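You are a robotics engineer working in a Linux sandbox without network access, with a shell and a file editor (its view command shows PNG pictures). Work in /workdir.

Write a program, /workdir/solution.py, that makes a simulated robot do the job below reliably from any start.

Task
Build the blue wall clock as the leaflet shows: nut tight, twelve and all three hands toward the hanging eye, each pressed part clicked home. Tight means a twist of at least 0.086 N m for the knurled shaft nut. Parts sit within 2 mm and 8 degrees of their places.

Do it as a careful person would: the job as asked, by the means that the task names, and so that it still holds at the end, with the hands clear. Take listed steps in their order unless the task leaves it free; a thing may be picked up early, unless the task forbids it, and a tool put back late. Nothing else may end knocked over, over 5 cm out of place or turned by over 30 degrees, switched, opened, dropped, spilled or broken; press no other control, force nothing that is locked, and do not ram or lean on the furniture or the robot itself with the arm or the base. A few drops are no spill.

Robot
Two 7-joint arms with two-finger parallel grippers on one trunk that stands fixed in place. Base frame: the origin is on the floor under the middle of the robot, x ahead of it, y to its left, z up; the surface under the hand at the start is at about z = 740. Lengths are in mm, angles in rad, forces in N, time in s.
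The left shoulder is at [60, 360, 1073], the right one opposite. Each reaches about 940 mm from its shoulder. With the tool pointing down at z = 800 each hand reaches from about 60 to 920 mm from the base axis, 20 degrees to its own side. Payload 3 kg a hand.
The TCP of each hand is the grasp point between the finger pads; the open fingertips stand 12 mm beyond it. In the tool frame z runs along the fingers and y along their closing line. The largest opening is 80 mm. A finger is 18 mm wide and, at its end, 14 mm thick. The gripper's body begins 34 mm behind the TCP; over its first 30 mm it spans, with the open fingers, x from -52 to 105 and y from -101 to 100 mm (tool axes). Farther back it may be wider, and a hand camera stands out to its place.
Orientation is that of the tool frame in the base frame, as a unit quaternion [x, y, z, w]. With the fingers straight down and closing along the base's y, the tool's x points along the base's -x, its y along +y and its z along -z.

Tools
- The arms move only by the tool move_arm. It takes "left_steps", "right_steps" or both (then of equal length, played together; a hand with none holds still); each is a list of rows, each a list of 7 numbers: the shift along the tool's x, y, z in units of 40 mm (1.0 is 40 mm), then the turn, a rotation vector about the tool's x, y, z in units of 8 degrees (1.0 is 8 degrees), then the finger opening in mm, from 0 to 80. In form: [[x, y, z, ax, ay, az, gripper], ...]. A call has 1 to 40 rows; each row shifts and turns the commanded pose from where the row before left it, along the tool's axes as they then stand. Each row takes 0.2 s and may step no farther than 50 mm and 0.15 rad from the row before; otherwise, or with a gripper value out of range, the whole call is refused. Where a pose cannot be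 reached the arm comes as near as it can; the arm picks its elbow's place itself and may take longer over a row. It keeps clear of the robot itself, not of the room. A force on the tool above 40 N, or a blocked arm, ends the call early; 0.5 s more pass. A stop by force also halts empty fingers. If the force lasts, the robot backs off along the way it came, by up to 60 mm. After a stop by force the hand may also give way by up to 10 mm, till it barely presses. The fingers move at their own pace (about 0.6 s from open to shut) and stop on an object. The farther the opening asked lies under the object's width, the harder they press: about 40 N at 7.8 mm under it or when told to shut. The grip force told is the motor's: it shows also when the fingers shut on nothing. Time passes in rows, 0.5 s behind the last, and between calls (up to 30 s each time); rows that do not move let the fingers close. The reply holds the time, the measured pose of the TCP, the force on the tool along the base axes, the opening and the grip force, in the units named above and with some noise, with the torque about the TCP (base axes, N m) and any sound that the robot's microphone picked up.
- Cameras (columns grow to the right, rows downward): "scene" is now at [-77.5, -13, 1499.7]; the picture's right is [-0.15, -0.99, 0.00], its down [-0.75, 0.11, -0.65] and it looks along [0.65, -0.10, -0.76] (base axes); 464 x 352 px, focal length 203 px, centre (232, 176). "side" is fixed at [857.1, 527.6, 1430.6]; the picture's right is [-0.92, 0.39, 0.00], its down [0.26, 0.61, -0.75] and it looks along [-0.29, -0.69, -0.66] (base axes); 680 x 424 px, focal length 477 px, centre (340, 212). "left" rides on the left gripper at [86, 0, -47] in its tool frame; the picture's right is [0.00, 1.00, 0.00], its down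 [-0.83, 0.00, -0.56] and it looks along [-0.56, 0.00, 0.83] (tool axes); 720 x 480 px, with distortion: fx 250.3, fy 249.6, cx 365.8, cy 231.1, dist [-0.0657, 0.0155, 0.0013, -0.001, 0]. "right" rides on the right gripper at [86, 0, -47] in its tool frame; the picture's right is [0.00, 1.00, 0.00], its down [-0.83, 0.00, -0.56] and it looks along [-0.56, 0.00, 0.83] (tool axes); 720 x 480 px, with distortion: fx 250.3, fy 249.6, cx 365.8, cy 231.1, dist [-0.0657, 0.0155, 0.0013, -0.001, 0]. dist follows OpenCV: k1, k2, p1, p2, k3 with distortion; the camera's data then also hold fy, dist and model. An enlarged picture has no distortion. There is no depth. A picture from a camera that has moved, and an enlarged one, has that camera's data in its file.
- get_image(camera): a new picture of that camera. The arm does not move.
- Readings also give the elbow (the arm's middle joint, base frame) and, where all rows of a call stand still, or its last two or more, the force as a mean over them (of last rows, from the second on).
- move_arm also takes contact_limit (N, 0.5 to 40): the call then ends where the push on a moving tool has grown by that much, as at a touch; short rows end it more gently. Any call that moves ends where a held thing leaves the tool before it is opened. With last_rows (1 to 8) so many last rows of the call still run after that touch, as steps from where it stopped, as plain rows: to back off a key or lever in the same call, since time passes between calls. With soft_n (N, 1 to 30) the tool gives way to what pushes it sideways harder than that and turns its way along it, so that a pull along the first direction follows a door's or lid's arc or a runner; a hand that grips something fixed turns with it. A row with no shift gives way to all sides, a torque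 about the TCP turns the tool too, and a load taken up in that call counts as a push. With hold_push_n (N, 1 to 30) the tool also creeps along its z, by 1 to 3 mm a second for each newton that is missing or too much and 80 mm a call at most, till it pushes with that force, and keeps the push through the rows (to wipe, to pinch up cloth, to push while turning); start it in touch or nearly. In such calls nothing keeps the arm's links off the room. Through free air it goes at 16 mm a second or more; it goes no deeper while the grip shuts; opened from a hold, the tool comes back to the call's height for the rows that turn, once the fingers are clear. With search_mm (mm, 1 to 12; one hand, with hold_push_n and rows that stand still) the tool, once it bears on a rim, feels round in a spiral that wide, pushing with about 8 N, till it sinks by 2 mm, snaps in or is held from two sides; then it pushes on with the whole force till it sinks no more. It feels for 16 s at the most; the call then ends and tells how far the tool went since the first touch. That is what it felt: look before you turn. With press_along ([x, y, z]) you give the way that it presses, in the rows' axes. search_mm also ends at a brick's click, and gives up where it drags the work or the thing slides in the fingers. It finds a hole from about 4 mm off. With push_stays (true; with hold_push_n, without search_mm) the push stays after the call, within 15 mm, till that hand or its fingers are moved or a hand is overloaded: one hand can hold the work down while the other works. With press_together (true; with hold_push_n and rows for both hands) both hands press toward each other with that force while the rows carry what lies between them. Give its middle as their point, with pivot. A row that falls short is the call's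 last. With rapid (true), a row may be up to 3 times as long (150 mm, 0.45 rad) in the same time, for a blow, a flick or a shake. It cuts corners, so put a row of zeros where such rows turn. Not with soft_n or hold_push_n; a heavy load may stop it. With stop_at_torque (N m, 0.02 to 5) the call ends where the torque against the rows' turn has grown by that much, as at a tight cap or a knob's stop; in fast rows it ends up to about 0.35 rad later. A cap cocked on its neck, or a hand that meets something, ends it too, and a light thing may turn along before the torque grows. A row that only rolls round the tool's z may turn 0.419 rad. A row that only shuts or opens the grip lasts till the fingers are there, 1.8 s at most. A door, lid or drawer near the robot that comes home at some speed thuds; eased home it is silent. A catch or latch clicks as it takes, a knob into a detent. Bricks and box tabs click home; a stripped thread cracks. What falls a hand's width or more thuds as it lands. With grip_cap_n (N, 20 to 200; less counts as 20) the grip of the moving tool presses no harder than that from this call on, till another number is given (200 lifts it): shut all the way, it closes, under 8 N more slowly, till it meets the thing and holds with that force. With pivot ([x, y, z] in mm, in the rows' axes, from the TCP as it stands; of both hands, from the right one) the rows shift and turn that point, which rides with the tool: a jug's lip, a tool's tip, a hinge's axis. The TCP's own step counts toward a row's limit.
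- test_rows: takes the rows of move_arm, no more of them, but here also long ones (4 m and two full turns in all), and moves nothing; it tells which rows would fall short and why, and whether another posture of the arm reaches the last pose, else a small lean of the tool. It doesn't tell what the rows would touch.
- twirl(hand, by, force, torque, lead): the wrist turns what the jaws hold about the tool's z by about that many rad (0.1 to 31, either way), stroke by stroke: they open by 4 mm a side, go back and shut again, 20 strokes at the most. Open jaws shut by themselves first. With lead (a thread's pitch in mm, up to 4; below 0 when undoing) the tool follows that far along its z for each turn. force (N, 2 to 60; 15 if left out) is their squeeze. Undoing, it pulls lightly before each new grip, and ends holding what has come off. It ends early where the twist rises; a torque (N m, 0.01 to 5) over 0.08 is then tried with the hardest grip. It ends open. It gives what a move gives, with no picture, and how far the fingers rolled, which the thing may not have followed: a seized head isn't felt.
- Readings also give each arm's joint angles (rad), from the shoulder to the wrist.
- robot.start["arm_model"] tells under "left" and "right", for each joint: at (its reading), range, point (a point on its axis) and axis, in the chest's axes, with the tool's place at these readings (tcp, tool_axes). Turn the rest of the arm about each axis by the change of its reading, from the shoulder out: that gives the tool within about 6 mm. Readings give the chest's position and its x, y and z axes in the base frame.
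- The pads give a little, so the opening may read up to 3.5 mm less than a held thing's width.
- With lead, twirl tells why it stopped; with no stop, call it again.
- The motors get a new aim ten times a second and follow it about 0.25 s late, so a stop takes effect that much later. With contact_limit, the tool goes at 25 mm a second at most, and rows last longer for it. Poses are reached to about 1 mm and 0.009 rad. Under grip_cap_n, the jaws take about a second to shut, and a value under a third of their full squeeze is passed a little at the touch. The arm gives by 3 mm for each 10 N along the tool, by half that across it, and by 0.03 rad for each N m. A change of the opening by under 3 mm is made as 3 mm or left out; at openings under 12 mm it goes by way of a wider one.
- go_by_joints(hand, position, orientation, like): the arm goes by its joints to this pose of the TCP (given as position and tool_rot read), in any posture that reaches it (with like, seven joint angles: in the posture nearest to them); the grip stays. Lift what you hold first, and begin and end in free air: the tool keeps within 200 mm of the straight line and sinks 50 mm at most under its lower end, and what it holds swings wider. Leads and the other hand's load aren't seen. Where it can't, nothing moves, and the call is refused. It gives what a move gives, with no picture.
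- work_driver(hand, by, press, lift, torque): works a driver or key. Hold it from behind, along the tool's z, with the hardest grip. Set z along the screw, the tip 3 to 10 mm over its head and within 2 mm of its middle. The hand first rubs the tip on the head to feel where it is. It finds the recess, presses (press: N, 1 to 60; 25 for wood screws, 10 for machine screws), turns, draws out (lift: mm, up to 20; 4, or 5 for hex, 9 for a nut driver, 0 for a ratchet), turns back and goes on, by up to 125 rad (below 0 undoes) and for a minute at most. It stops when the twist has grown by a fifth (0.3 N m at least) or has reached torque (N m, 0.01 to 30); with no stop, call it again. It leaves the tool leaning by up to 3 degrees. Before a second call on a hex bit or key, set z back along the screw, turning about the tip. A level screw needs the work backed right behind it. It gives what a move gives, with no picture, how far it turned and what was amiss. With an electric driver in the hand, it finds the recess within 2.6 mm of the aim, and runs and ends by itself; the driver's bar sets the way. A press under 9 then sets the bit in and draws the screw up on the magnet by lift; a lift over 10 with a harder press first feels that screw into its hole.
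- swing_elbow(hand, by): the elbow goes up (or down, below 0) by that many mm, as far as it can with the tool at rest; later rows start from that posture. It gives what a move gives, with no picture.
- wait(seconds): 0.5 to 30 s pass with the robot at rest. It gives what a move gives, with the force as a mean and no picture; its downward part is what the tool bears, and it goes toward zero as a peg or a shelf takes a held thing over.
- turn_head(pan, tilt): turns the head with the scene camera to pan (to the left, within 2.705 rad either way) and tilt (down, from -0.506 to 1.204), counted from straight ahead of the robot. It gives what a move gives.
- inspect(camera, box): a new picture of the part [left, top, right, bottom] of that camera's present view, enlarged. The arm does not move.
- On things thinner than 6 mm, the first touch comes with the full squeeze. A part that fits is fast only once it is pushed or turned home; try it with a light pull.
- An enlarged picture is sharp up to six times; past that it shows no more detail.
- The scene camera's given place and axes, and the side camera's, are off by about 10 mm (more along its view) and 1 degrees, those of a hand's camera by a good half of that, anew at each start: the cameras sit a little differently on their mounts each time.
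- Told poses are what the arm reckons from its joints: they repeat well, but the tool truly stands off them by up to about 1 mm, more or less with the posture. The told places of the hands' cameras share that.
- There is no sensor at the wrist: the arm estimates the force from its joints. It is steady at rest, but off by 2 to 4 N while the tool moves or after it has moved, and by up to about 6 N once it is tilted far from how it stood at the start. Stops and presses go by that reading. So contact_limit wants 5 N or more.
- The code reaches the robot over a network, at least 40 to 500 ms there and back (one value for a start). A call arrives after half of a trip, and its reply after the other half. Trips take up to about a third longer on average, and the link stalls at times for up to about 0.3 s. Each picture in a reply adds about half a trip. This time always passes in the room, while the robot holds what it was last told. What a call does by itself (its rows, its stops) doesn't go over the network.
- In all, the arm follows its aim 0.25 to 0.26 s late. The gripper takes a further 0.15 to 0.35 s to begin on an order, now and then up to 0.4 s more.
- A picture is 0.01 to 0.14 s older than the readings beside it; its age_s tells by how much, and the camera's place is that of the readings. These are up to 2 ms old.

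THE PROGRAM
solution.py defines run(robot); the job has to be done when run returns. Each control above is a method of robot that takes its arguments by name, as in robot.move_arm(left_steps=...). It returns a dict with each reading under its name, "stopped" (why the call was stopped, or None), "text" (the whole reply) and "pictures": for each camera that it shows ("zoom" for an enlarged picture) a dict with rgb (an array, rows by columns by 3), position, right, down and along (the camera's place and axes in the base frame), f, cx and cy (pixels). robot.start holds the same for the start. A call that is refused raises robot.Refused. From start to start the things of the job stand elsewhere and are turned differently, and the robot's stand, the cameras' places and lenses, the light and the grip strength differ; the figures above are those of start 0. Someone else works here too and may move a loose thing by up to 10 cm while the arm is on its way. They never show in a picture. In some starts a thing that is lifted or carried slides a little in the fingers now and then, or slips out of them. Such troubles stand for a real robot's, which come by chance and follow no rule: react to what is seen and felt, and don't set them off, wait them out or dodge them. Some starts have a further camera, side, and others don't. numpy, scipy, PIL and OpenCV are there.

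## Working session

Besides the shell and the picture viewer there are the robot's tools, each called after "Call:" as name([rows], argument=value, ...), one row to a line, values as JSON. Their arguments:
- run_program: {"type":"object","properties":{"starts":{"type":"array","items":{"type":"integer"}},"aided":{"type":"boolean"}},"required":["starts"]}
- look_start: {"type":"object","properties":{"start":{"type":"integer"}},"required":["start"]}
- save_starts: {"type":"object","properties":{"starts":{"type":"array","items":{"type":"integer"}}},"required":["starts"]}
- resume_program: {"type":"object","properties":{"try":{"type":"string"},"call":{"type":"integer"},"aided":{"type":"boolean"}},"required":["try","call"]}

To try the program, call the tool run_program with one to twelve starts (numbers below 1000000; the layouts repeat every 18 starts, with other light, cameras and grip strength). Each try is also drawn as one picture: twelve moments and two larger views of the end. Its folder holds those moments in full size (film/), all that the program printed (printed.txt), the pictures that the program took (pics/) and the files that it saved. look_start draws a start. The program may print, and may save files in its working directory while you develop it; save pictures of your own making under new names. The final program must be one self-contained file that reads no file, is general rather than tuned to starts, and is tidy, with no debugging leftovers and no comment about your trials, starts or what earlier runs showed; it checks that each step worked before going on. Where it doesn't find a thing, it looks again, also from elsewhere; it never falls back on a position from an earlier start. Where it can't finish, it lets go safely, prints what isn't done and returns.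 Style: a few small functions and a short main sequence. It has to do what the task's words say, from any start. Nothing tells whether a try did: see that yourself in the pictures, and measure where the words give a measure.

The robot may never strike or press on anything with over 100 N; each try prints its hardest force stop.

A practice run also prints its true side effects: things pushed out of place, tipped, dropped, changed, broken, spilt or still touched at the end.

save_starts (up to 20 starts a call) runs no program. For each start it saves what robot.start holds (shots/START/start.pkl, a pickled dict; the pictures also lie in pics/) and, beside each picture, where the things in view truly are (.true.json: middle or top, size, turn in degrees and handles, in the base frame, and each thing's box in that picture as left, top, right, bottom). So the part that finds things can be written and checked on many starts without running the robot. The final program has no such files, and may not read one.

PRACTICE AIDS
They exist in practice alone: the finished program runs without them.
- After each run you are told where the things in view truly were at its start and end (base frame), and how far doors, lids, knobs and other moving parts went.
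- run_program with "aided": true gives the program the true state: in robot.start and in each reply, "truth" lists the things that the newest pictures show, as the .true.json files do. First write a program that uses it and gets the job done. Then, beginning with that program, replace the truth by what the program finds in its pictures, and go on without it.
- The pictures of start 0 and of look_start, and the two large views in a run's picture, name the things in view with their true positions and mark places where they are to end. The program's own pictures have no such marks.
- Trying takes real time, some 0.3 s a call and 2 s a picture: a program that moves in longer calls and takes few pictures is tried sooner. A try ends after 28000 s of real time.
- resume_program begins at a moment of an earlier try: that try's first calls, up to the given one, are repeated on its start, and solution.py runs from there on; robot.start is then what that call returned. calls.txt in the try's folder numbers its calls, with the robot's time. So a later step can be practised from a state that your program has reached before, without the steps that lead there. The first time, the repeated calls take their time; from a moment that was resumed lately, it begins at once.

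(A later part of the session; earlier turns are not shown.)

```bash
cd /workdir; ls; wc -l src/*; cat src/a_geom.py src/d_arm.py
```

```text
__pycache__
at.sh
base.py
cmp2.py
dev.py
dialcal.pkl
dialmarks.pkl
dialmarks2.pkl
e1.py
e2.py
ed.py
f.sh
fing.pkl
fitb.py
fitb2.py
lay.py
lg.sh
lib.py
mk.sh
mock.py
mock2.py
mock3.py
mont.py
mounts.pkl
mx.sh
old
ov.py
pics
reach.py
replay.py
runs
sh.py
shots
solution.py
src
src_019
src_020
src_021
src_022
src_023
src_024
st1.py
start0
studcases.pkl
sv.py
t1.py
t10.py
t11.py
t12.py
t13.py
t14.py
t15.py
t16.py
t17.py
t18.py
t19.py
t2.py
t20.py
t21.py
t22.py
t23.py
t24.py
t25.py
t26.py
t27.py
t28.py
t28b.py
t28c.py
t29.py
t3.py
t30.py
t31.py
t32.py
t33.py
t34.py
t35.py
t36.py
t37.py
t38.py
t39.py
t4.py
t40.py
t41.py
t5.py
t6.py
t7.py
t8.py
t9.py
tri.py
tri2.py
x1.py
x2.py
x3.py
x4.py
x5.py
x6.py
xh.py
y1.py
y2.py
y3.py
y4.py
y5.py
y6.py
y7.py
y8.py
  106 src/a_geom.py
  205 src/b_vision.py
   59 src/b_where.py
  136 src/c_models.py
  157 src/c_parts.py
  197 src/d_arm.py
  285 src/e_bench.py
  338 src/f_steps.py
  114 src/z_debug.py
 1597 total
"""Builds the blue wall clock as its leaflet shows.

Each part is found roughly by its colour and then exactly by fitting a model of its edges to an
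enlarged picture of a hand camera. The same fit on the fingers tells how that camera is mounted.
Lengths are in mm, angles in degrees, poses are 4 x 4 matrices. A part's own frame has z up and
y toward twelve o'clock.
"""
import collections
import contextlib
import dataclasses
import itertools
import math
import re

import cv2
import numpy as np
from scipy import ndimage
from scipy.spatial.distance import cdist
from scipy.spatial.transform import Rotation


class Trouble(Exception):
    """A step did not work."""


class Missing(Trouble):
    """A part is not where it was."""


class Stuck(Exception):
    """The job cannot go on."""


# ---------------------------------------------------------------- poses

def pose(x=0.0, y=0.0, z=0.0, yaw=0.0, pitch=0.0, roll=0.0):
    m = np.eye(4)
    m[:3, :3] = Rotation.from_euler('ZYX', [yaw, pitch, roll], degrees=True).as_matrix()
    m[:3, 3] = x, y, z
    return m


inv = np.linalg.inv
norm = np.linalg.norm


def carry(m, points):
    return np.asarray(points, float) @ m[:3, :3].T + m[:3, 3]


def wrap(angle, period=360.0):
    return (angle + period / 2) % period - period / 2


def around(limit, pitch):
    return np.arange(-round(limit / pitch), round(limit / pitch) + 1) * pitch


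def yaw_of(m):
    return math.degrees(math.atan2(-m[0, 1], m[1, 1]))


def lean_of(m):
    """How far a part leans from upright."""
    return math.degrees(math.acos(np.clip(m[2, 2], -1, 1)))


def slant_of(tool):
    """How far the fingers are from pointing down."""
    return 180 - lean_of(tool)


def angle_between(a, b):
    return math.degrees(Rotation.from_matrix(a[:3, :3].T @ b[:3, :3]).magnitude())


def level(m):
    return pose(*m[:3, 3], yaw_of(m))


def unrolled(m):
    return pose(*m[:3, 3], math.degrees(math.atan2(m[1, 0], m[0, 0])), -math.degrees(math.asin(m[2, 0])))


def raised(m, dz):
    return pose(z=dz) @ m


def leans(*angles):
    """Turns that lean a thing by these angles, in eight directions."""
    return [pose(yaw=way) @ pose(pitch=angle) @ pose(yaw=-way) for angle in angles for way in range(0, 360, 45)]


def tool_down(point, yaw):
    """The tool pose at a point with the fingers down; at yaw 0 its camera looks ahead."""
    return pose(*point, yaw, 180)


def upright(tool, point):
    """The tool turned about a point till its fingers point down."""
    turned = tool_down((0, 0, 0), yaw_of(tool))
    return pose(*point - carry(turned, carry(inv(tool), point))) @ turned


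def back(tool, distance):
    return tool @ pose(z=-distance)


# ---------------------------------------------------------------- the arms

CAMERA = pose(86.2, 0, -47.4, pitch=-34.27) @ pose(yaw=90)
REACH = 790.0
CRAMPED = 302.0
HINDERED = 2000
OUT_OF_REACH = 50000
TIP = 12.0
MEETING = 430.0, 0.0, TABLE + 180


class Arm:
    """One arm with its hand camera; grasp is the pose of what it holds, in the tool's frame."""

    def __init__(self, robot, side):
        self.robot, self.side = robot, side
        self.hand = 1 if side == 'left' else -1
        self.shoulder = np.array([60.0, 360.0 * self.hand])
        self.other = None
        self.lens = robot.start['pictures'][side]
        self.mount = CAMERA
        self.posture = list(robot.start[f'{side}_joint angles'])
        self.aside = tool_down((420, 520 * self.hand, TABLE + 340), 0)
        self.opening = 80.0
        self.sounds = []
        self.grasp, self.hold, self.held_width = None, None, 0.0
        self.read(robot.start)

    def hear(self, reply):
        self.sounds += re.findall('snap|click|pop', ' '.join(re.findall('heard.*', reply['text'])))
        return reply

    def read(self, reply):
        get = lambda name: np.array(reply[f'{self.side}_{name}'], float)
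        self.tool = pose(*get('position'))
        self.tool[:3, :3] = Rotation.from_quat(get('tool_rot')).as_matrix()
        self.force, self.width = get('force'), float(get('gripper_width'))
        return self.hear(reply)

    def play(self, rows, **options):
        """Tells whether the rows ran to their end."""
        rows = [[*map(float, row), self.opening] for row in rows]
        reply = self.read(self.robot.move_arm(**{f'{self.side}_steps': rows}, **options))
        if self.grasp is not None and (not self.holds() or 'left the tool' in reply['text']):
            raise Missing('it has left the fingers')
        return not reply['stopped']

    def move(self, *goals, step=40.0, **options):
        """Moves through the goals in rows of at most a step; tells whether it went all the way."""
        rows = []
        for here, goal in zip((self.tool, *goals), goals):
            shift = goal[:3, 3] - here[:3, 3]
            turn = Rotation.from_matrix(here[:3, :3].T @ goal[:3, :3]).as_rotvec()
            n = max(1, math.ceil(norm(shift) / step), math.ceil(norm(turn) / 0.14))
            for k in range(n):
                axes = here[:3, :3] @ Rotation.from_rotvec(turn * k / n).as_matrix()
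                rows.append(np.r_[shift @ axes / n / 40, np.degrees(turn) / n / 8])
        return all(self.play(rows[first:first + 40], **options) for first in range(0, len(rows), 40))

    def stay(self, seconds, **options):
        self.play(np.zeros((round(seconds / 0.2), 6)), **options)

    def lift(self, height, step=25.0):
        self.move(raised(self.tool, height), step=step)

    def lower(self, depth, step=1.5, limit=6):
        """Goes down till it touches something."""
        return not self.move(raised(self.tool, -depth), step=step, contact_limit=limit)

    def span(self, m):
        return norm(m[:2, 3] - self.shoulder)

    def twist(self, m):
        """The wrist's angle at a pose of the tool; the arms are mirror images."""
        return wrap(self.hand * (yaw_of(m) - bearing(m[:3, 3], self.shoulder)) + 45) - 45

    def pointing_down(self, point, twist):
        return tool_down(point, self.hand * twist + bearing(point, self.shoulder))

    def effort(self, m):
        """How awkward a pose of the tool is; it should not lean to the side where the hand is long."""
        twist, span = self.twist(m), self.span(m)
        strain = 0.02 * span + max(0, span - 740, 3 * (CRAMPED - 15 - span)) + 0.1 * abs(twist) + 150 * (m[2, 0] < -0.1)
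        return strain + OUT_OF_REACH * (not (250 < span < REACH and -205 < twist < 115))

    def near(self, m, reach=REACH - 15):
        """The pose nearest to this one that is well within reach."""
        return pose(*(m[:2, 3] - self.shoulder) * (np.clip(self.span(m), CRAMPED, reach) / self.span(m) - 1)) @ m

    def travel(self, goal, height=TABLE + 100):
        """Goes up, across and down to a goal, turning the wrist the way it has room."""
        height = max(height, min(self.tool[2, 3], goal[2, 3]))
        ends = [np.r_[m[:2, 3], max(height, m[2, 3]), self.twist(m)] for m in (self.tool, goal)]
        way = [self.near(self.pointing_down(p[:3], p[3]), REACH) for p in np.linspace(*ends, 4)]
        if norm(ends[0] - ends[1]) < 60:
            way = [way[0], way[-1]]
        if not self.move(*way[int(self.tool[2, 3] > height - 1):], goal, step=45) or norm((self.tool - goal)[:3, 3]) > 15:
            self.unwind()
            raise Trouble(f'the {self.side} arm did not get through')

    def park(self):
        self.travel(self.aside, TABLE + 220)

    def unwind(self):
        """Goes aside by the joints, back into the posture that the arm began in."""
        self.lift(max(0.0, MEETING[2] - self.tool[2, 3]))
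        with contextlib.suppress(self.robot.Refused):
            self.read(self.robot.go_by_joints(hand=self.side, position=self.aside[:3, 3].tolist(),
                                              orientation=[0, 1, 0, 0], like=self.posture))

    def stand_by(self):
        """The pose from which the hand meets the other."""
        return tool_down(np.add(MEETING, (0, 170 * self.hand, 0)), -90 * self.hand)

    def settle(self, goal, point=(0, 0, 0)):
        """Corrects till a point of the tool is where it would be at the goal."""
        for _ in range(3):
            miss = carry(goal, point) - carry(self.tool, point)
            if np.abs(miss).max() < 0.6:
                break
            self.move(pose(*0.8 * miss * (np.abs(miss) > 0.5)) @ self.tool)

    def grip(self, opening, **options):
        self.opening = min(80.0, float(opening))
        self.stay(0.6 if opening else 1.0, **options)

    def take(self, part, grip):
        """Shuts the fingers on a part."""
        self.grip(grip.shut, grip_cap_n=part.squeeze)
        self.stay(0.6)
        tolerance = 0.8 + 0.07 * grip.width
        if not -tolerance - part.soft < self.width - grip.width < tolerance:
            raise Trouble('the fingers did not close on it')
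        self.grasp, self.hold, self.held_width = inv(self.tool) @ part.pose, grip, self.width

    def holds(self):
        return self.grasp is not None and -max(0.6, 0.6 * self.held_width) < self.width - self.held_width < 2.5

    def press(self, clicks):
        """Presses down ever harder, giving way sideways, till so many clicks are heard or the arm stops."""
        inward = (self.shoulder - self.tool[:2, 3]) / self.span(self.tool)
        for _ in range(9):
            depth = 2.3 if self.force[2] < 31 else 7.0
            give = 0.15 * self.force[:2] + 0.12 * depth * inward
            if len(self.sounds) >= clicks or not self.move(pose(*give, -depth) @ self.tool, step=2.5):
                break

    def ease(self):
        """Takes the load off the tool."""
        self.stay(0.2)
        for _ in range(3):
            if self.force[2] > 4:
                self.move(pose(*0.15 * self.force[:2], 0.3 * self.force[2]) @ self.tool, step=4)

    def release(self, gap=6.0):
        self.grasp = None
        self.ease()
        self.grip(self.width + gap)
        self.lift(35)

    def look(self, points, margin):
        """An enlarged picture of some points and so many mm around them."""
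        q = carry(inv(self.tool @ self.mount), points)
        slopes = q[:, :2] / q[:, 2:].clip(20)
        k1, k2 = self.lens['dist'][:2]
        r2 = (slopes ** 2).sum(1, keepdims=True).clip(0, 3)
        uv = self.lens['f'] * slopes * (1 + k1 * r2 + k2 * r2 ** 2) + [self.lens['cx'], self.lens['cy']]
        low, high = uv.min(0).clip(0, [720, 480]), uv.max(0).clip(0, [720, 480])
        half = (high - low) / 2 + margin * self.lens['f'] / q[:, 2].clip(20).mean()
        half = np.array([1.5, 1.0]) * np.clip(max(half / [1.5, 1.0]), 30, 240)
        centre = ((low + high) / 2).clip(half, [720, 480] - half)
        return self.picture(np.r_[centre - half, centre + half])

    def picture(self, box=(0, 0, 720, 480)):
        zoom = self.hear(self.robot.inspect(camera=self.side, box=[round(v) for v in box]))['pictures']['zoom']
        axes = Rotation.from_matrix(np.c_[zoom['right'], zoom['down'], zoom['along']]).as_matrix()
        self.tool = self.tool.copy()
        self.tool[:3, :3] = axes @ CAMERA[:3, :3].T
        return zoom

    def view(self, picture):
        return View(picture, self.tool, self.mount, self.width)

    def calibrate(self):
        """Finds the camera's true place on the hand from pictures of the fingers."""
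        sights = []
        for opening in (16, 50, 80):
            self.grip(opening)
            self.stay(0.2)
            picture = self.picture([250 - opening, 250 - opening / 8, 470 + opening, 420 + opening * 0.7])
            sights.append((View(picture, np.eye(4), CAMERA), fingers(self.width)))
        rough, _ = locate(sights[1:2], np.eye(4), (14, 14, 18), (3, 3, 3, 0.5, 0.5, 0.5), step=2)
        found, agree = fit(sights, rough, (3, 3, 3, 1, 1, 1), 1.5)
        self.mount = inv(found) @ CAMERA
        return agree > 0.6
```

```bash
cd /workdir; cat src/e_bench.py
```

```text
# ---------------------------------------------------------------- looking

SURE = 0.45
SURVEY = 'case', 'dial', 'battery', 'rubber', 'brass', 'nut', 'movement', 'long', 'sweep', 'short', 'stud', 'bezel'
LOOKOUTS = (0, 0), (-130, 0), (0, 220), (0, -220), (100, 0)


def see(arm, part, guess, within, turn=5.0, variants=(pose(),), depth=0.0, side=2.0):
    """Looks for a part so many mm and degrees around a guess: its pose, how sure that is, and the sight."""
    sight = arm.view(arm.look(carry(guess, part.outline), within + 5)), part.edges
    step = 2.0 if part.size > 25 and within > 4 else 1.0
    yaws = around(min(turn, part.period / 2), math.degrees(2 * step / part.size))
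    turns = [variant @ pose(yaw=yaw) for variant in variants for yaw in yaws]
    m, agree = locate([sight], guess, (within, within, depth), part.slack(side), turns, step, part.patience())
    return unrolled(m) if part.rolls else m, agree, sight


def spot(arm, part, guess, within, turn=5.0):
    """Looks for a loose part, whose height may be in doubt."""
    eye = (arm.tool @ arm.mount)[:3, 3]
    pitch = min(12, (eye[2] - guess[2, 3]) * (2.0 if part.size > 25 else 1.0) / part.size)
    m, agree, sight = see(arm, part, guess, within, turn, part.variants(guess, eye, part.doubt, pitch))
    if part.vague:
        m, agree = locate([sight], m, (0, 0, 0), part.slack(), [pose(yaw=yaw) for yaw in around(part.period / 2, 1.5)])
    return m, agree, sight


def see_in_hand(arm, part):
    """Finds anew how a part lies in the fingers, in which it may have slid or swung."""
    view = View(arm.look(carry(arm.tool @ arm.grasp, part.outline), 8), np.eye(4), arm.mount, arm.width)
    small = part.size < 20
    slack = 0.1 if small else 1.5, 2, 1.5, part.size / 25, part.size / 25, 2 if part.period else 0
    grasp, agree = fit([(view, part.edges)], arm.grasp, slack, 1.5)
    if agree < SURE + 0.2:
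        hinge = pose(*arm.grasp[:3, 3] * small)
        swings = [inv(arm.grasp) @ hinge @ pose(pitch=swing, roll=sag) @ inv(hinge) @ arm.grasp
                  for swing in around(15, 3 if part.size < 60 else 1.5) for sag in around(3 * (part.size > 60), 1.5)]
        start, within = (arm.grasp, (0, 1, 5)) if small else (pose(z=5) @ arm.grasp, (4, 1, 10))
        slid, better = locate([(view, part.edges)], start, within, slack, swings)
        if better > max(SURE, agree) + 0.15:
            grasp, agree = slid, better
    if agree > SURE - 0.1:
        arm.grasp = grasp


def overlook(arm, part, m, yaw):
    """Brings the camera over a part at a pose, the tool at this yaw."""
    points = carry(m, part.outline)
    centre = (points.min(0) + points.max(0)) / 2
    radius = norm(points - centre, axis=1).max()
    height = max(centre[2] + 55 + 0.75 * radius, TABLE + 70)
    arm.travel(arm.near(tool_down((*centre[:2], height), yaw) @ pose(x=0.3 * radius - 62)))


def reconcile(part, sights, poses):
    """The pose that fits two sights best, each of which has given a pose of its own."""
    point = meet([view.eye for view, _ in sights], [m[:3, 3] for m in poses])
    starts = [poses[1]] + [pose(*point - m[:3, 3]) @ m for m in poses]
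    found = [fit(sights, start, part.slack(), 1) for start in starts]
    if part.doubt:
        lies = part.variants(starts[1], sights[0][0].eye, 0, 1)
        found.append(locate(sights, starts[1], (1, 1, 2), part.slack(), lies, patience=part.patience()))
    return max(found, key=lambda pair: pair[1])[0]


def sight_up(arm, part, guess, tool):
    """Finds a part exactly, looking from above and then from just over a pose of the tool."""
    straight = lambda m: m if lean_of(m) > 6 else level(m)
    overlook(arm, part, guess, yaw_of(tool))
    first, agree, above = spot(arm, part, guess, 8)
    if agree > SURE:
        turn = wrap(yaw_of(first) - yaw_of(guess)) * bool(part.period)
        near = pose(*first[:3, 3], np.clip(turn, -25, 25)) @ pose(*-guess[:3, 3]) @ tool
        arm.travel(raised(near, 24 + part.doubt / 4), arm.tool[2, 3])
        second, agree, beside = see(arm, part, first, 1, 0, part.variants(first, above[0].eye, 3 + part.doubt / 3, 1.5))
        if agree > SURE - 0.15:
            m = reconcile(part, [above, beside], [first, second])
            return straight(unrolled(m) if part.rolls else m)
    raise Missing('it is not where it was')


def seek(arm, part, near, free=lambda point: True):
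    """Looks for a part from one lookout after another, first near a point; free tells where it can be."""
    best, strictness = (0, None, None), 0.2 * bool(part.patience())
    for offset in LOOKOUTS:
        centre = near + (*offset, 0)
        arm.travel(arm.near(tool_down((*centre[:2], TABLE + 270), 0) @ pose(pitch=15), 640))
        for radius in (130, 330):
            view = arm.view(arm.look([centre], radius))
            found = [(score / (1 + (norm(m[:3, 3] - near) / 400) ** 2), m)
                     for score, m in likely_poses(view, part, centre, radius) if free(m[:2, 3])]
            for _, guess in sorted(found, key=lambda pair: -pair[0])[:4]:
                m, agree, _ = spot(arm, part, guess, 14 if part.size > 60 else 6, 12 if part.vague or part.patches[1:] else 180)
                if agree > best[0] and free(m[:2, 3]):
                    best = agree, m, view
                if best[0] > SURE + 0.15 + max(0, strictness):
                    part.view = best[2]
                    return best[1]
                strictness -= 0.02
    if best[0] < SURE:
        raise Stuck(f'the {part.name} is not to be seen')
    part.view = best[2]
    return best[1]


def screened(part, tool, obstacles):
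    """Whether something stands between a small part and the camera of a hand that is just over it."""
    x, y, z = ((obstacles - part.pose[:3, 3]) @ tool[:3, :3]).T
    return part.size < 60 and ((abs(y) < 6) & (x > 2) & (-z > 0.8 * x)).any()


def examine(arm, part, obstacles):
    """Looks at a fallen part from its side, which tells which way up it lies."""
    sides = [tool_down((*part.pose[:2, 3], TABLE + 42), yaw_of(part.pose) + turn) @ pose(x=30) for turn in range(0, 360, 45)]
    cost = lambda m: arm.effort(m) + HINDERED * screened(part, m, obstacles) + 200 * abs(m[:3, 0] @ part.pose[:3, 1])
    for tool in sorted(sides, key=cost)[:3]:
        with contextlib.suppress(Missing):
            if cost(tool) < OUT_OF_REACH and part.doubt:
                part.pose, part.doubt = sight_up(arm, part, part.pose, tool), 0


def clutter(part, tool, grip):
    """How mottled the picture is where the fingers come down and close."""
    ways = np.outer((-1, 1), np.arange(grip.width / 2 + 3, grip.opening / 2 + 16, 2)).flat
    points = carry(tool, list(itertools.product(around(10, 2), ways, [grip.pose[2, 3]])))
    logs = np.log(part.view.sample(part.view.pixels(points)[None])[0] + 6)
    return (logs - 0.7 * logs[:, 1:2]).std(0).sum()


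# ---------------------------------------------------------------- the bench

SHIFTS = sorted(itertools.product(range(-120, 31, 10), range(-120, 121, 10)), key=norm)

# An arm takes a part, which lies at first, with a grip; the placer's tool ends at last.
Plan = collections.namedtuple('Plan', 'cost arm grip first placer last', defaults=(None, None))


def cost_of(plan):
    return plan.cost


def best_plan(takings, part, frame):
    """The easiest way to take a part to its seat in a clock at this pose."""
    def onward(plan):
        placer, grip = plan.arm, plan.grip
        while grip.then:
            placer, grip = placer.other, grip.then
        ends = [m @ grip.pose for m in part.ways_in(frame)] if grip.fits else [placer.stand_by()]
        last = min(ends, key=placer.effort)
        return plan._replace(cost=plan.cost + placer.effort(last), placer=placer, last=last)

    return min(map(onward, takings), key=cost_of)


class Bench:
    """The arms, the parts, and the clock as far as it is built."""

    def __init__(self, robot):
        self.arms = [Arm(robot, 'left'), Arm(robot, 'right')]
        self.arms[1].other, self.arms[0].other = self.arms
        self.parts = kit()
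        self.case, self.movement, _, _, self.dial, *_, self.bezel = self.parts
        self.case.inside = True
        self.built = [self.case]
        self.above = None       # the working arm's last sight of the clock from above

    def use(self, arm):
        """One arm works at a time; the other waits aside."""
        if arm is not self.arm:
            self.arm.park()
            self.above = None
        self.arm = arm
        return arm

    def loose(self):
        return [part for part in self.parts if not part.inside]

    def others(self, part):
        for other in self.built[1:]:
            other.pose = self.seat(other)
        return [other for other in self.parts if other is not part]

    def mark(self):
        """The part that the clock is found by."""
        return self.dial if self.dial.inside else self.movement if self.movement.home else self.case

    def seat(self, part):
        return self.case.pose @ part.seat

    def survey(self):
        for arm in self.arms[::-1]:
            if not any(arm.calibrate() for _ in range(3)):
                raise Stuck(f'the {arm.side} camera does not show its fingers')
        self.arms[1].park()
        near, known = (620, 60), []
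        for part in sorted(self.parts, key=lambda part: SURVEY.index(part.name.split()[0])):
            free = lambda point: all(other.distance(point) > 6 for other in known)
            part.pose = part.source = seek(self.arm, part, np.r_[near, TABLE + part.rest], free)
            part.stand = pose(*part.pose[:2, 3], TABLE + 19, yaw_of(part.pose)) if part.rest > 12 else None
            near = part.pose[:2, 3]
            known.append(part)

    def find_again(self, part):
        """Seeks a part that has been moved or has fallen, be it into the clock."""
        alike = [other for other in self.others(part) if other.size < 60 and other is not self.movement
                 and (not other.inside or other.edges is part.edges or other.tight)]
        taken = [carry(self.case.pose, (0, EYE, 0))[:2], *(other.pose[:2, 3] for other in alike)]
        if part.size < 20:
            taken += list(carry(self.bezel.pose, self.bezel.outline)[:, :2])
        part.doubt, part.astray = 22, True
        part.pose = seek(self.arm, part, np.r_[part.pose[:2, 3], TABLE + 20],
                         lambda point: norm(np.subtract(taken, point), axis=1).min() > 6)
        if any(grip.then for grip in part.grips):
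            examine(self.arm, part, self.obstacles(part))

    def see_clock(self, within, turn=5.0, turned=0.0, earlier=None):
        """Finds the clock anew from where the camera is, with the help of an earlier sight; returns its own."""
        mark = self.mark()
        m, agree, sight = see(self.arm, mark, self.seat(mark) @ pose(yaw=turned), within, turn)
        if agree > SURE - 0.1:
            self.case.pose = (fit([earlier, sight], m, mark.slack(), 1)[0] if earlier else m) @ inv(mark.seat)
            return sight

    def find_clock(self, yaw):
        """Looks down on the clock, the tool at this yaw to it, and seeks it if it has been moved."""
        mark = self.mark()
        for _ in range(3):
            overlook(self.arm, mark, self.seat(mark), yaw_of(self.case.pose) + yaw)
            self.above = self.see_clock(8)
            if self.above:
                return
            self.case.pose = seek(self.arm, mark, self.seat(mark)[:3, 3]) @ inv(mark.seat)
        raise Stuck('the clock is not to be seen')

    def obstacles(self, part):
        """Points on the other parts and on the posts that parts stand on."""
        things = [(other.pose, other.outline) for other in self.others(part)]
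        things += [(other.stand, circle(6, 0, n=8, at=(0, y))) for other in self.parts if other.stand is not None
                   for y in {0, 0.7 * other.size * other.tight}]
        if part is not self.movement:
            things.append((self.movement.pose, line((0, 0, 17), (0, 0, 38))))
        if part.size < 60:
            things.append((self.case.pose, circle(62.1, FACE + 20 if self.dial.inside else 23, n=130)))
        return np.vstack([carry(m, points[:, :3]) for m, points in things])

    def takings(self, part):
        """For each arm and grip, the easiest way to take a part."""
        obstacles = self.obstacles(part)

        def taking(arm, grip, first):
            tool = part.grip_at(first, grip)
            x, y, z = carry(inv(tool), obstacles).T
            hit = (abs(x) < 10.5) & (abs(y) > grip.width / 2) & (abs(y) < grip.opening / 2 + 16) & (z < TIP - 1.5)
            faults = hit.any() + sum((norm((tool - m)[:2, 3]) < 6) * (tool[:3, 1] @ m[:3, 1]) ** 8 / 2 for m in part.missed)
            cost = arm.effort(tool) + grip.opening + 8 * (arm is not self.arm) + 20 * slant_of(first @ grip.pose)
            if part.astray:
                skew = abs(tool[:3, 1] @ first[:3, 2])
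                faults += sum(map(int, (screened(part, tool, obstacles), skew > 0.3, slant_of(tool) > 15)))
                cost += 250 * clutter(part, tool, grip) + 200 * skew
            return Plan(cost + HINDERED * faults, arm, grip, first)

        return [min((taking(arm, grip, part.pose @ twin) for twin in part.twins), key=cost_of)
                for arm, grip in itertools.product(self.arms, part.fit_grips())]

    def hemmed_in(self, part):
        return all(plan.cost > HINDERED for plan in self.takings(part))

    def has_room(self, part, m):
        """Whether a part could lie at a pose, clear of the clock, the loose parts, and the boards and stands."""
        points = carry(m, part.outline)[:, :2]
        things = [(other.pose, other.margin) for other in [self.case, *self.loose()] if other is not part]
        things += [(other.stand, other.margin) for other in self.parts if other.stand is not None]
        return all(norm(points - at[:2, 3], axis=1).min() > margin + 8 for at, margin in things)

    def free_place(self, part):
        """Where the hand in the fingers can be laid down: on the mat, near where the movement or the bezel lay."""
        for shift, near in itertools.product(SHIFTS, (self.movement, self.bezel)):
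            places = [pose(*near.source[:2, 3] + shift, TABLE + 1.4, yaw) @ pose(y=-20) for yaw in range(0, 360, 45)]
            for m in sorted(places, key=lambda m: self.arm.effort(m @ inv(self.arm.grasp))):
                if self.has_room(part, m) and self.arm.effort(m @ inv(self.arm.grasp)) < OUT_OF_REACH:
                    return m
        raise Stuck(f'there is no room to lay the {part.name} down')
```

```bash
cd /workdir; cat src/f_steps.py
```

```text
# ---------------------------------------------------------------- the steps

WEIGHT_ON_NUT = 10


def holding(arm, part, m):
    """The pose of the tool that brings the part in its fingers to a pose."""
    tool = m @ inv(arm.grasp)
    return tool if part.size > 25 and 1.2 < slant_of(tool) < 45 else upright(tool, m[:3, 3])


def grab(bench, part, plan, deeper=0.0):
    """Takes a part in the fingers where it lies."""
    arm, grip = bench.use(plan.arm), plan.grip
    arm.opening = float(grip.opening)
    seen = sight_up(arm, part, plan.first, part.grip_at(plan.first, grip))
    part.pose = min((seen @ twin for twin in part.twins), key=lambda m: angle_between(m, plan.first))
    if grip not in part.fit_grips() or angle_between(part.pose, plan.first) > 25:
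        raise Trouble('it lies otherwise than thought')
    goal = raised(part.grip_at(part.pose, grip), -deeper)
    foot = carry(part.pose, part.outline)[:, 2].min()
    arm.move(raised(goal, 13))
    arm.settle(raised(goal, 13))
    arm.lower(arm.tool[2, 3] - goal[2, 3], 3, 8)
    if arm.tool[2, 3] > max(goal[2, 3] + 3.5, foot + TIP + 2):
        raise Trouble('the fingers do not get down beside it')
    if arm.force[2] > 6:
        arm.ease()
    arm.take(part, grip)


def room_needed(bench, part, takings):
    """The least shift of the clock after which an arm can bring a part into it."""
    def serves(frame, reach):
        plan = best_plan(takings, part, frame)
        return plan.cost < OUT_OF_REACH and plan.placer.span(plan.last) < reach

    if not serves(bench.case.pose, REACH - 10):
        for reach, shift in itertools.product((REACH - 35, REACH - 15), SHIFTS):
            if bench.has_room(bench.case, pose(*shift) @ bench.case.pose) and serves(pose(*shift) @ bench.case.pose, reach):
                return pose(*shift)


def draw_nearer(bench, shift):
    """Slides the clock over the mat, held by its wall."""
    bench.find_clock(-yaw_of(bench.case.pose))
    handle = bench.dial if bench.dial.inside else bench.case
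    handle.pose = bench.seat(handle)
    plan = best_plan(bench.takings(handle), handle, shift @ bench.case.pose)
    grab(bench, handle, plan)
    plan.arm.move(shift @ plan.arm.tool, step=6, contact_limit=15)
    bench.case.pose = level(plan.arm.tool @ plan.arm.grasp) @ inv(handle.seat)
    plan.arm.release()


def draw_out(bench, part):
    """Draws a fallen part a little way into the open, under the shut fingertips."""
    points, obstacles, way = carry(part.pose, part.outline), bench.obstacles(part), 16 + part.size / 2
    obstacles = obstacles[obstacles[:, 2] > points[:, 2].min() + 2]

    def cost(arm, tool):
        gaps = cdist((points + way * tool[:3, 0])[:, :2], obstacles[:, :2]).min(1)
        return arm.effort(tool) + arm.effort(tool @ pose(x=way)) + HINDERED * np.exp(-gaps / 12).mean()

    tools = [tool_down((*part.pose[:2, 3], TABLE + 75), yaw) @ pose(x=4) for yaw in range(0, 360, 30)]
    arm, tool = min(itertools.product(bench.arms, tools), key=lambda pair: cost(*pair))
    bench.use(arm).opening = 0.0
    arm.travel(tool)
    arm.lower(tool[2, 3] - TIP - points[:, 2].min(), 3)
    arm.move(arm.tool @ pose(x=way), step=3, hold_push_n=5)
    arm.ease()
    arm.lift(35)


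def pick(bench, part):
    if not part.fit_grips():
        raise Trouble('it lies so that it cannot be taken')
    shift = room_needed(bench, part, bench.takings(part))
    if shift is not None:
        draw_nearer(bench, shift)
    plan = best_plan(bench.takings(part), part, bench.case.pose)
    arm = bench.use(plan.arm)
    if part.size < 60 and not plan.grip.then:
        bench.find_clock(yaw_of(plan.last) - yaw_of(bench.case.pose))
    part.missed.append(part.grip_at(plan.first, plan.grip))
    grab(bench, part, plan, min(1.0, 0.5 * (len(part.missed) - 1)))
    part.source, part.doubt, part.home, part.sounds = part.pose, 0, False, []
    see_in_hand(arm, part)
    arm.lift(9, step=3)
    part.missed.pop()


def lay_down(arm, part, m):
    """Lays the part in the fingers down at a pose."""
    arm.travel(raised(holding(arm, part, m), 20))
    arm.lower(21)
    part.pose = m
    arm.release()


def hand_over(bench, part):
    """Holds a part out sideways for the other hand to take."""
    giver, taker, grip = bench.arm, bench.arm.other, bench.arm.hold.then
    giver.travel(giver.stand_by())
    giver.move(tool_down(MEETING, yaw_of(giver.tool)) @ pose(pitch=-90))
    part.pose = min((giver.tool @ giver.grasp @ twin for twin in part.twins),
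                    key=lambda m: (m @ grip.pose)[:3, 1] @ giver.tool[:3, 1])
    taker.opening = float(grip.opening)
    taker.travel(taker.stand_by())
    try:
        taker.move(back(part.pose @ grip.pose, 90), back(part.pose @ grip.pose, 20))
        taker.settle(back(part.pose @ grip.pose, 9))
        taker.move(back(part.pose @ grip.pose, -1.5 * (grip.fits and not grip.then)), step=1.5, contact_limit=6)
        taker.take(part, grip)
        giver.grasp, bench.arm, bench.above = None, taker, None
    finally:
        idle = bench.arm.other
        idle.grip(24)
        for arm in (idle, bench.arm):
            arm.move(back(arm.tool, 60), arm.stand_by())
            arm.unwind()


def bring_over(bench, part, fresh):
    """Carries a part low to a hair over its seat, and returns that seat in the clock's frame."""
    arm = bench.arm
    seat = inv(bench.case.pose) @ min(part.ways_in(bench.case.pose), key=lambda m: arm.effort(m @ inv(arm.grasp)))
    over = lambda height: holding(arm, part, raised(bench.case.pose @ seat, height))
    if part.size > 60 or not fresh:
        bench.find_clock(yaw_of(over(0)) - yaw_of(bench.case.pose))
        see_in_hand(arm, part)
    clear = TABLE + 54 + max(TIP, arm.grasp[2, 3])
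    arm.travel(over(max(part.hover + 6, clear - over(0)[2, 3])), clear)
    if part.size < 60 and not bench.see_clock(1, 0, earlier=bench.above) and (fresh or not part.rolls):
        raise Trouble('the clock is not where it was')
    see_in_hand(arm, part)
    arm.move(over(part.hover))
    arm.settle(over(part.hover), arm.grasp[:3, 3])
    return seat


def turn_to_twelve(bench, part):
    """Turns a hand that is on its shaft after the clock, which gives way a little while the shaft is felt for."""
    arm = bench.arm
    if bench.see_clock(4, 15):
        arm.move(arm.tool @ pose(yaw=wrap(yaw_of(arm.tool @ arm.grasp) - yaw_of(bench.case.pose))))


def insert(bench, part, fresh):
    """Brings the part in the fingers to its seat, feels for the way in, and lets it go."""
    arm = bench.arm
    seat = bring_over(bench, part, fresh)
    height = lambda: (arm.tool @ arm.grasp - bench.case.pose @ seat)[2, 3]
    arm.sounds = part.sounds = []
    if not part.tight:
        arm.lower(part.hover + 1.5)
    if height() > part.rim:
        arm.stay(1, hold_push_n=8, search_mm=3)
    if height() > part.rim + part.soft and not arm.sounds:
        see_in_hand(arm, part)
        if height() > part.rim + part.soft:
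            raise Trouble('it did not go in')
    if part.tight:
        turn_to_twelve(bench, part)
        arm.press(part.clicks)
    part.pose = arm.tool @ arm.grasp
    arm.release()
    part.inside, part.home = True, len(part.sounds) >= max(1, part.clicks) and part.sounds[-1] != 'pop'


def push_home(bench, part):
    """Presses on a part with the fingertips; one that does not click is only touched down."""
    point, opening = part.push
    options = [(arm, part.seat @ raised(tool_down(point, yaw), TIP)) for arm in bench.arms for yaw in (90, -90)]
    arm, tool = min(options, key=lambda o: o[0].effort(bench.case.pose @ o[1]) + 8 * (o[0] is not bench.arm))
    bench.use(arm).opening = float(opening)
    bench.find_clock(yaw_of(tool))
    arm.travel(raised(bench.case.pose @ tool, 25), 0)
    arm.settle(raised(bench.case.pose @ tool, 13))
    arm.sounds = []
    arm.lower(15)
    if part.clicks:
        arm.press(max(1, part.clicks - len(part.sounds)))
    arm.ease()
    arm.lift(35)
    part.sounds = part.sounds + arm.sounds
    part.home = bool(part.sounds) and arm.sounds[-1:] != ['pop']


def screw_down(bench, nut):
    """Turns the nut, pressing so that the clock stays, till the hardest grip slips down it or the clock gives way."""
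    arm = bench.arm
    for _ in range(14):
        start = arm.pointing_down(carry(bench.seat(nut), (0, 0, 14.8)), 150 * arm.hand - 50)
        arm.opening = 28.0
        arm.travel(raised(start, 3), 0)
        arm.settle(start)
        arm.grip(0, grip_cap_n=200)
        arm.stay(0.8, hold_push_n=WEIGHT_ON_NUT)
        if abs(arm.width - nut.grips[0].width) > 2:
            raise Missing('the fingers did not close on it')
        heading, nut.home = yaw_of(bench.case.pose), True
        for _ in range(4):
            height = arm.tool[2, 3]
            if not arm.play([(0, 0, 0, 0, 0, 75 / 8 / 5)] * 5, hold_push_n=WEIGHT_ON_NUT):
                raise Trouble('the wrist has stopped')
            if not bench.see_clock(3, 40, -35):
                raise Trouble('the dial is not seen')
            if height - arm.tool[2, 3] > 1.2 or wrap(heading - yaw_of(bench.case.pose)) > 12:
                return arm.release(12)
        arm.ease()
        arm.grip(28)
    raise Trouble('it does not get tight')


def height_in_seat(bench, part):
    """Looks how far over its seat a part lies, if need be once more from above; infinite if it is not seen there."""
    for again in (False, True):
        if again or not bench.see_clock(4):
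            bench.find_clock(yaw_of(bench.arm.tool) - yaw_of(bench.case.pose))
        seat = bench.seat(part)
        m, agree, _ = see(bench.arm, part, raised(seat, part.rim / 2), 1, 25 if part.tight else 5,
                          depth=2 + part.rim / 2, side=0.3)
        x, y, z = (inv(seat) @ m)[:3, 3]
        turn = wrap(yaw_of(m) - yaw_of(seat), part.period or 1)
        if agree > SURE + (-0.1 if part.clicks else 0.1) and math.hypot(x, y) < 2.5 and abs(turn) < 6:
            part.pose = m
            return z
    return math.inf


def check(bench, part):
    height = height_in_seat(bench, part)
    if height == math.inf:
        raise Missing('it is not seen in its seat')
    return height


def fasten(bench, part):
    """Makes a part fast that has been put into its place."""
    if part.name == 'nut':
        check(bench, part)
        screw_down(bench, part)
        if check(bench, part) > 2.3:
            raise Trouble('it is not down yet')
    elif part.clicks:
        check(bench, part)
        if not part.home:
            push_home(bench, part)
            if not part.home:
                raise Trouble('it has not clicked')
            check(bench, part)
    elif height_in_seat(bench, part) > 1.2:
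        push_home(bench, part)
        if check(bench, part) > 4:
            part.inside = False
            raise Trouble('it hangs on the shaft')


def recover(bench, part, troubles):
    """Gets clear after a step has failed, and finds out where the part is."""
    arm, afresh = bench.arm, len(troubles) % 3 == 0
    over_seat = lambda: norm((part.pose - bench.seat(part))[:2, 3]) < 3 and part is not bench.dial
    arm.read(arm.robot.wait(seconds=0.6))
    if arm.holds():
        arm.ease()
        arm.lift(30)
        if afresh:
            lay_down(arm, part, part.source)
        return
    slipped = arm.grasp is not None
    if slipped:
        part.pose = arm.tool @ arm.grasp
    arm.release()
    if slipped and over_seat():
        part.inside = True
    elif slipped or afresh or isinstance(troubles[-1], Missing) or part.astray and not part.inside:
        bench.find_again(part)
        for _ in range(2):
            if part.drags and not over_seat() and bench.hemmed_in(part):
                draw_out(bench, part)
                bench.find_again(part)
        part.inside = over_seat() and bool(part.home or part.sounds)


def advance(bench, part):
    """Brings a part into its place, or a stage nearer to it."""
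    fresh = not bench.arm.holds()
    if fresh:
        pick(bench, part)
    if bench.arm.hold.then:
        hand_over(bench, part)
    elif bench.arm.hold.fits:
        insert(bench, part, fresh)
    else:
        lay_down(bench.arm, part, bench.free_place(part))


def build_in(bench, part):
    """Puts a part into the clock and makes it fast; a step that fails is tried again."""
    troubles = []
    while len(troubles) < 11:
        try:
            if troubles:
                recover(bench, part, troubles)
            while not part.inside:
                advance(bench, part)
            fasten(bench, part)
            return bench.built.append(part)
        except Trouble as trouble:
            print(f'{part.name}: {trouble}')
            troubles.append(trouble)
    raise Stuck(f'the {part.name} is not fast in its place')


def withdraw(bench):
    """Lays down what is still in the fingers and takes the hand away."""
    with contextlib.suppress(Trouble):
        if bench.arm.holds():
            bench.arm.lift(30)
            lay_down(bench.arm, bench.loose()[0], bench.loose()[0].source)
    with contextlib.suppress(Trouble):
        bench.arm.release()
        bench.arm.park()


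def run(robot):
    bench = Bench(robot)
    try:
        bench.survey()
        for part in bench.loose():
            build_in(bench, part)
        print('The clock is built.')
    except (Trouble, Stuck, robot.Refused) as reason:
        print(f'Stopped: {reason}. Not done:', ', '.join(part.name for part in bench.parts if part not in bench.built))
    withdraw(bench)
```

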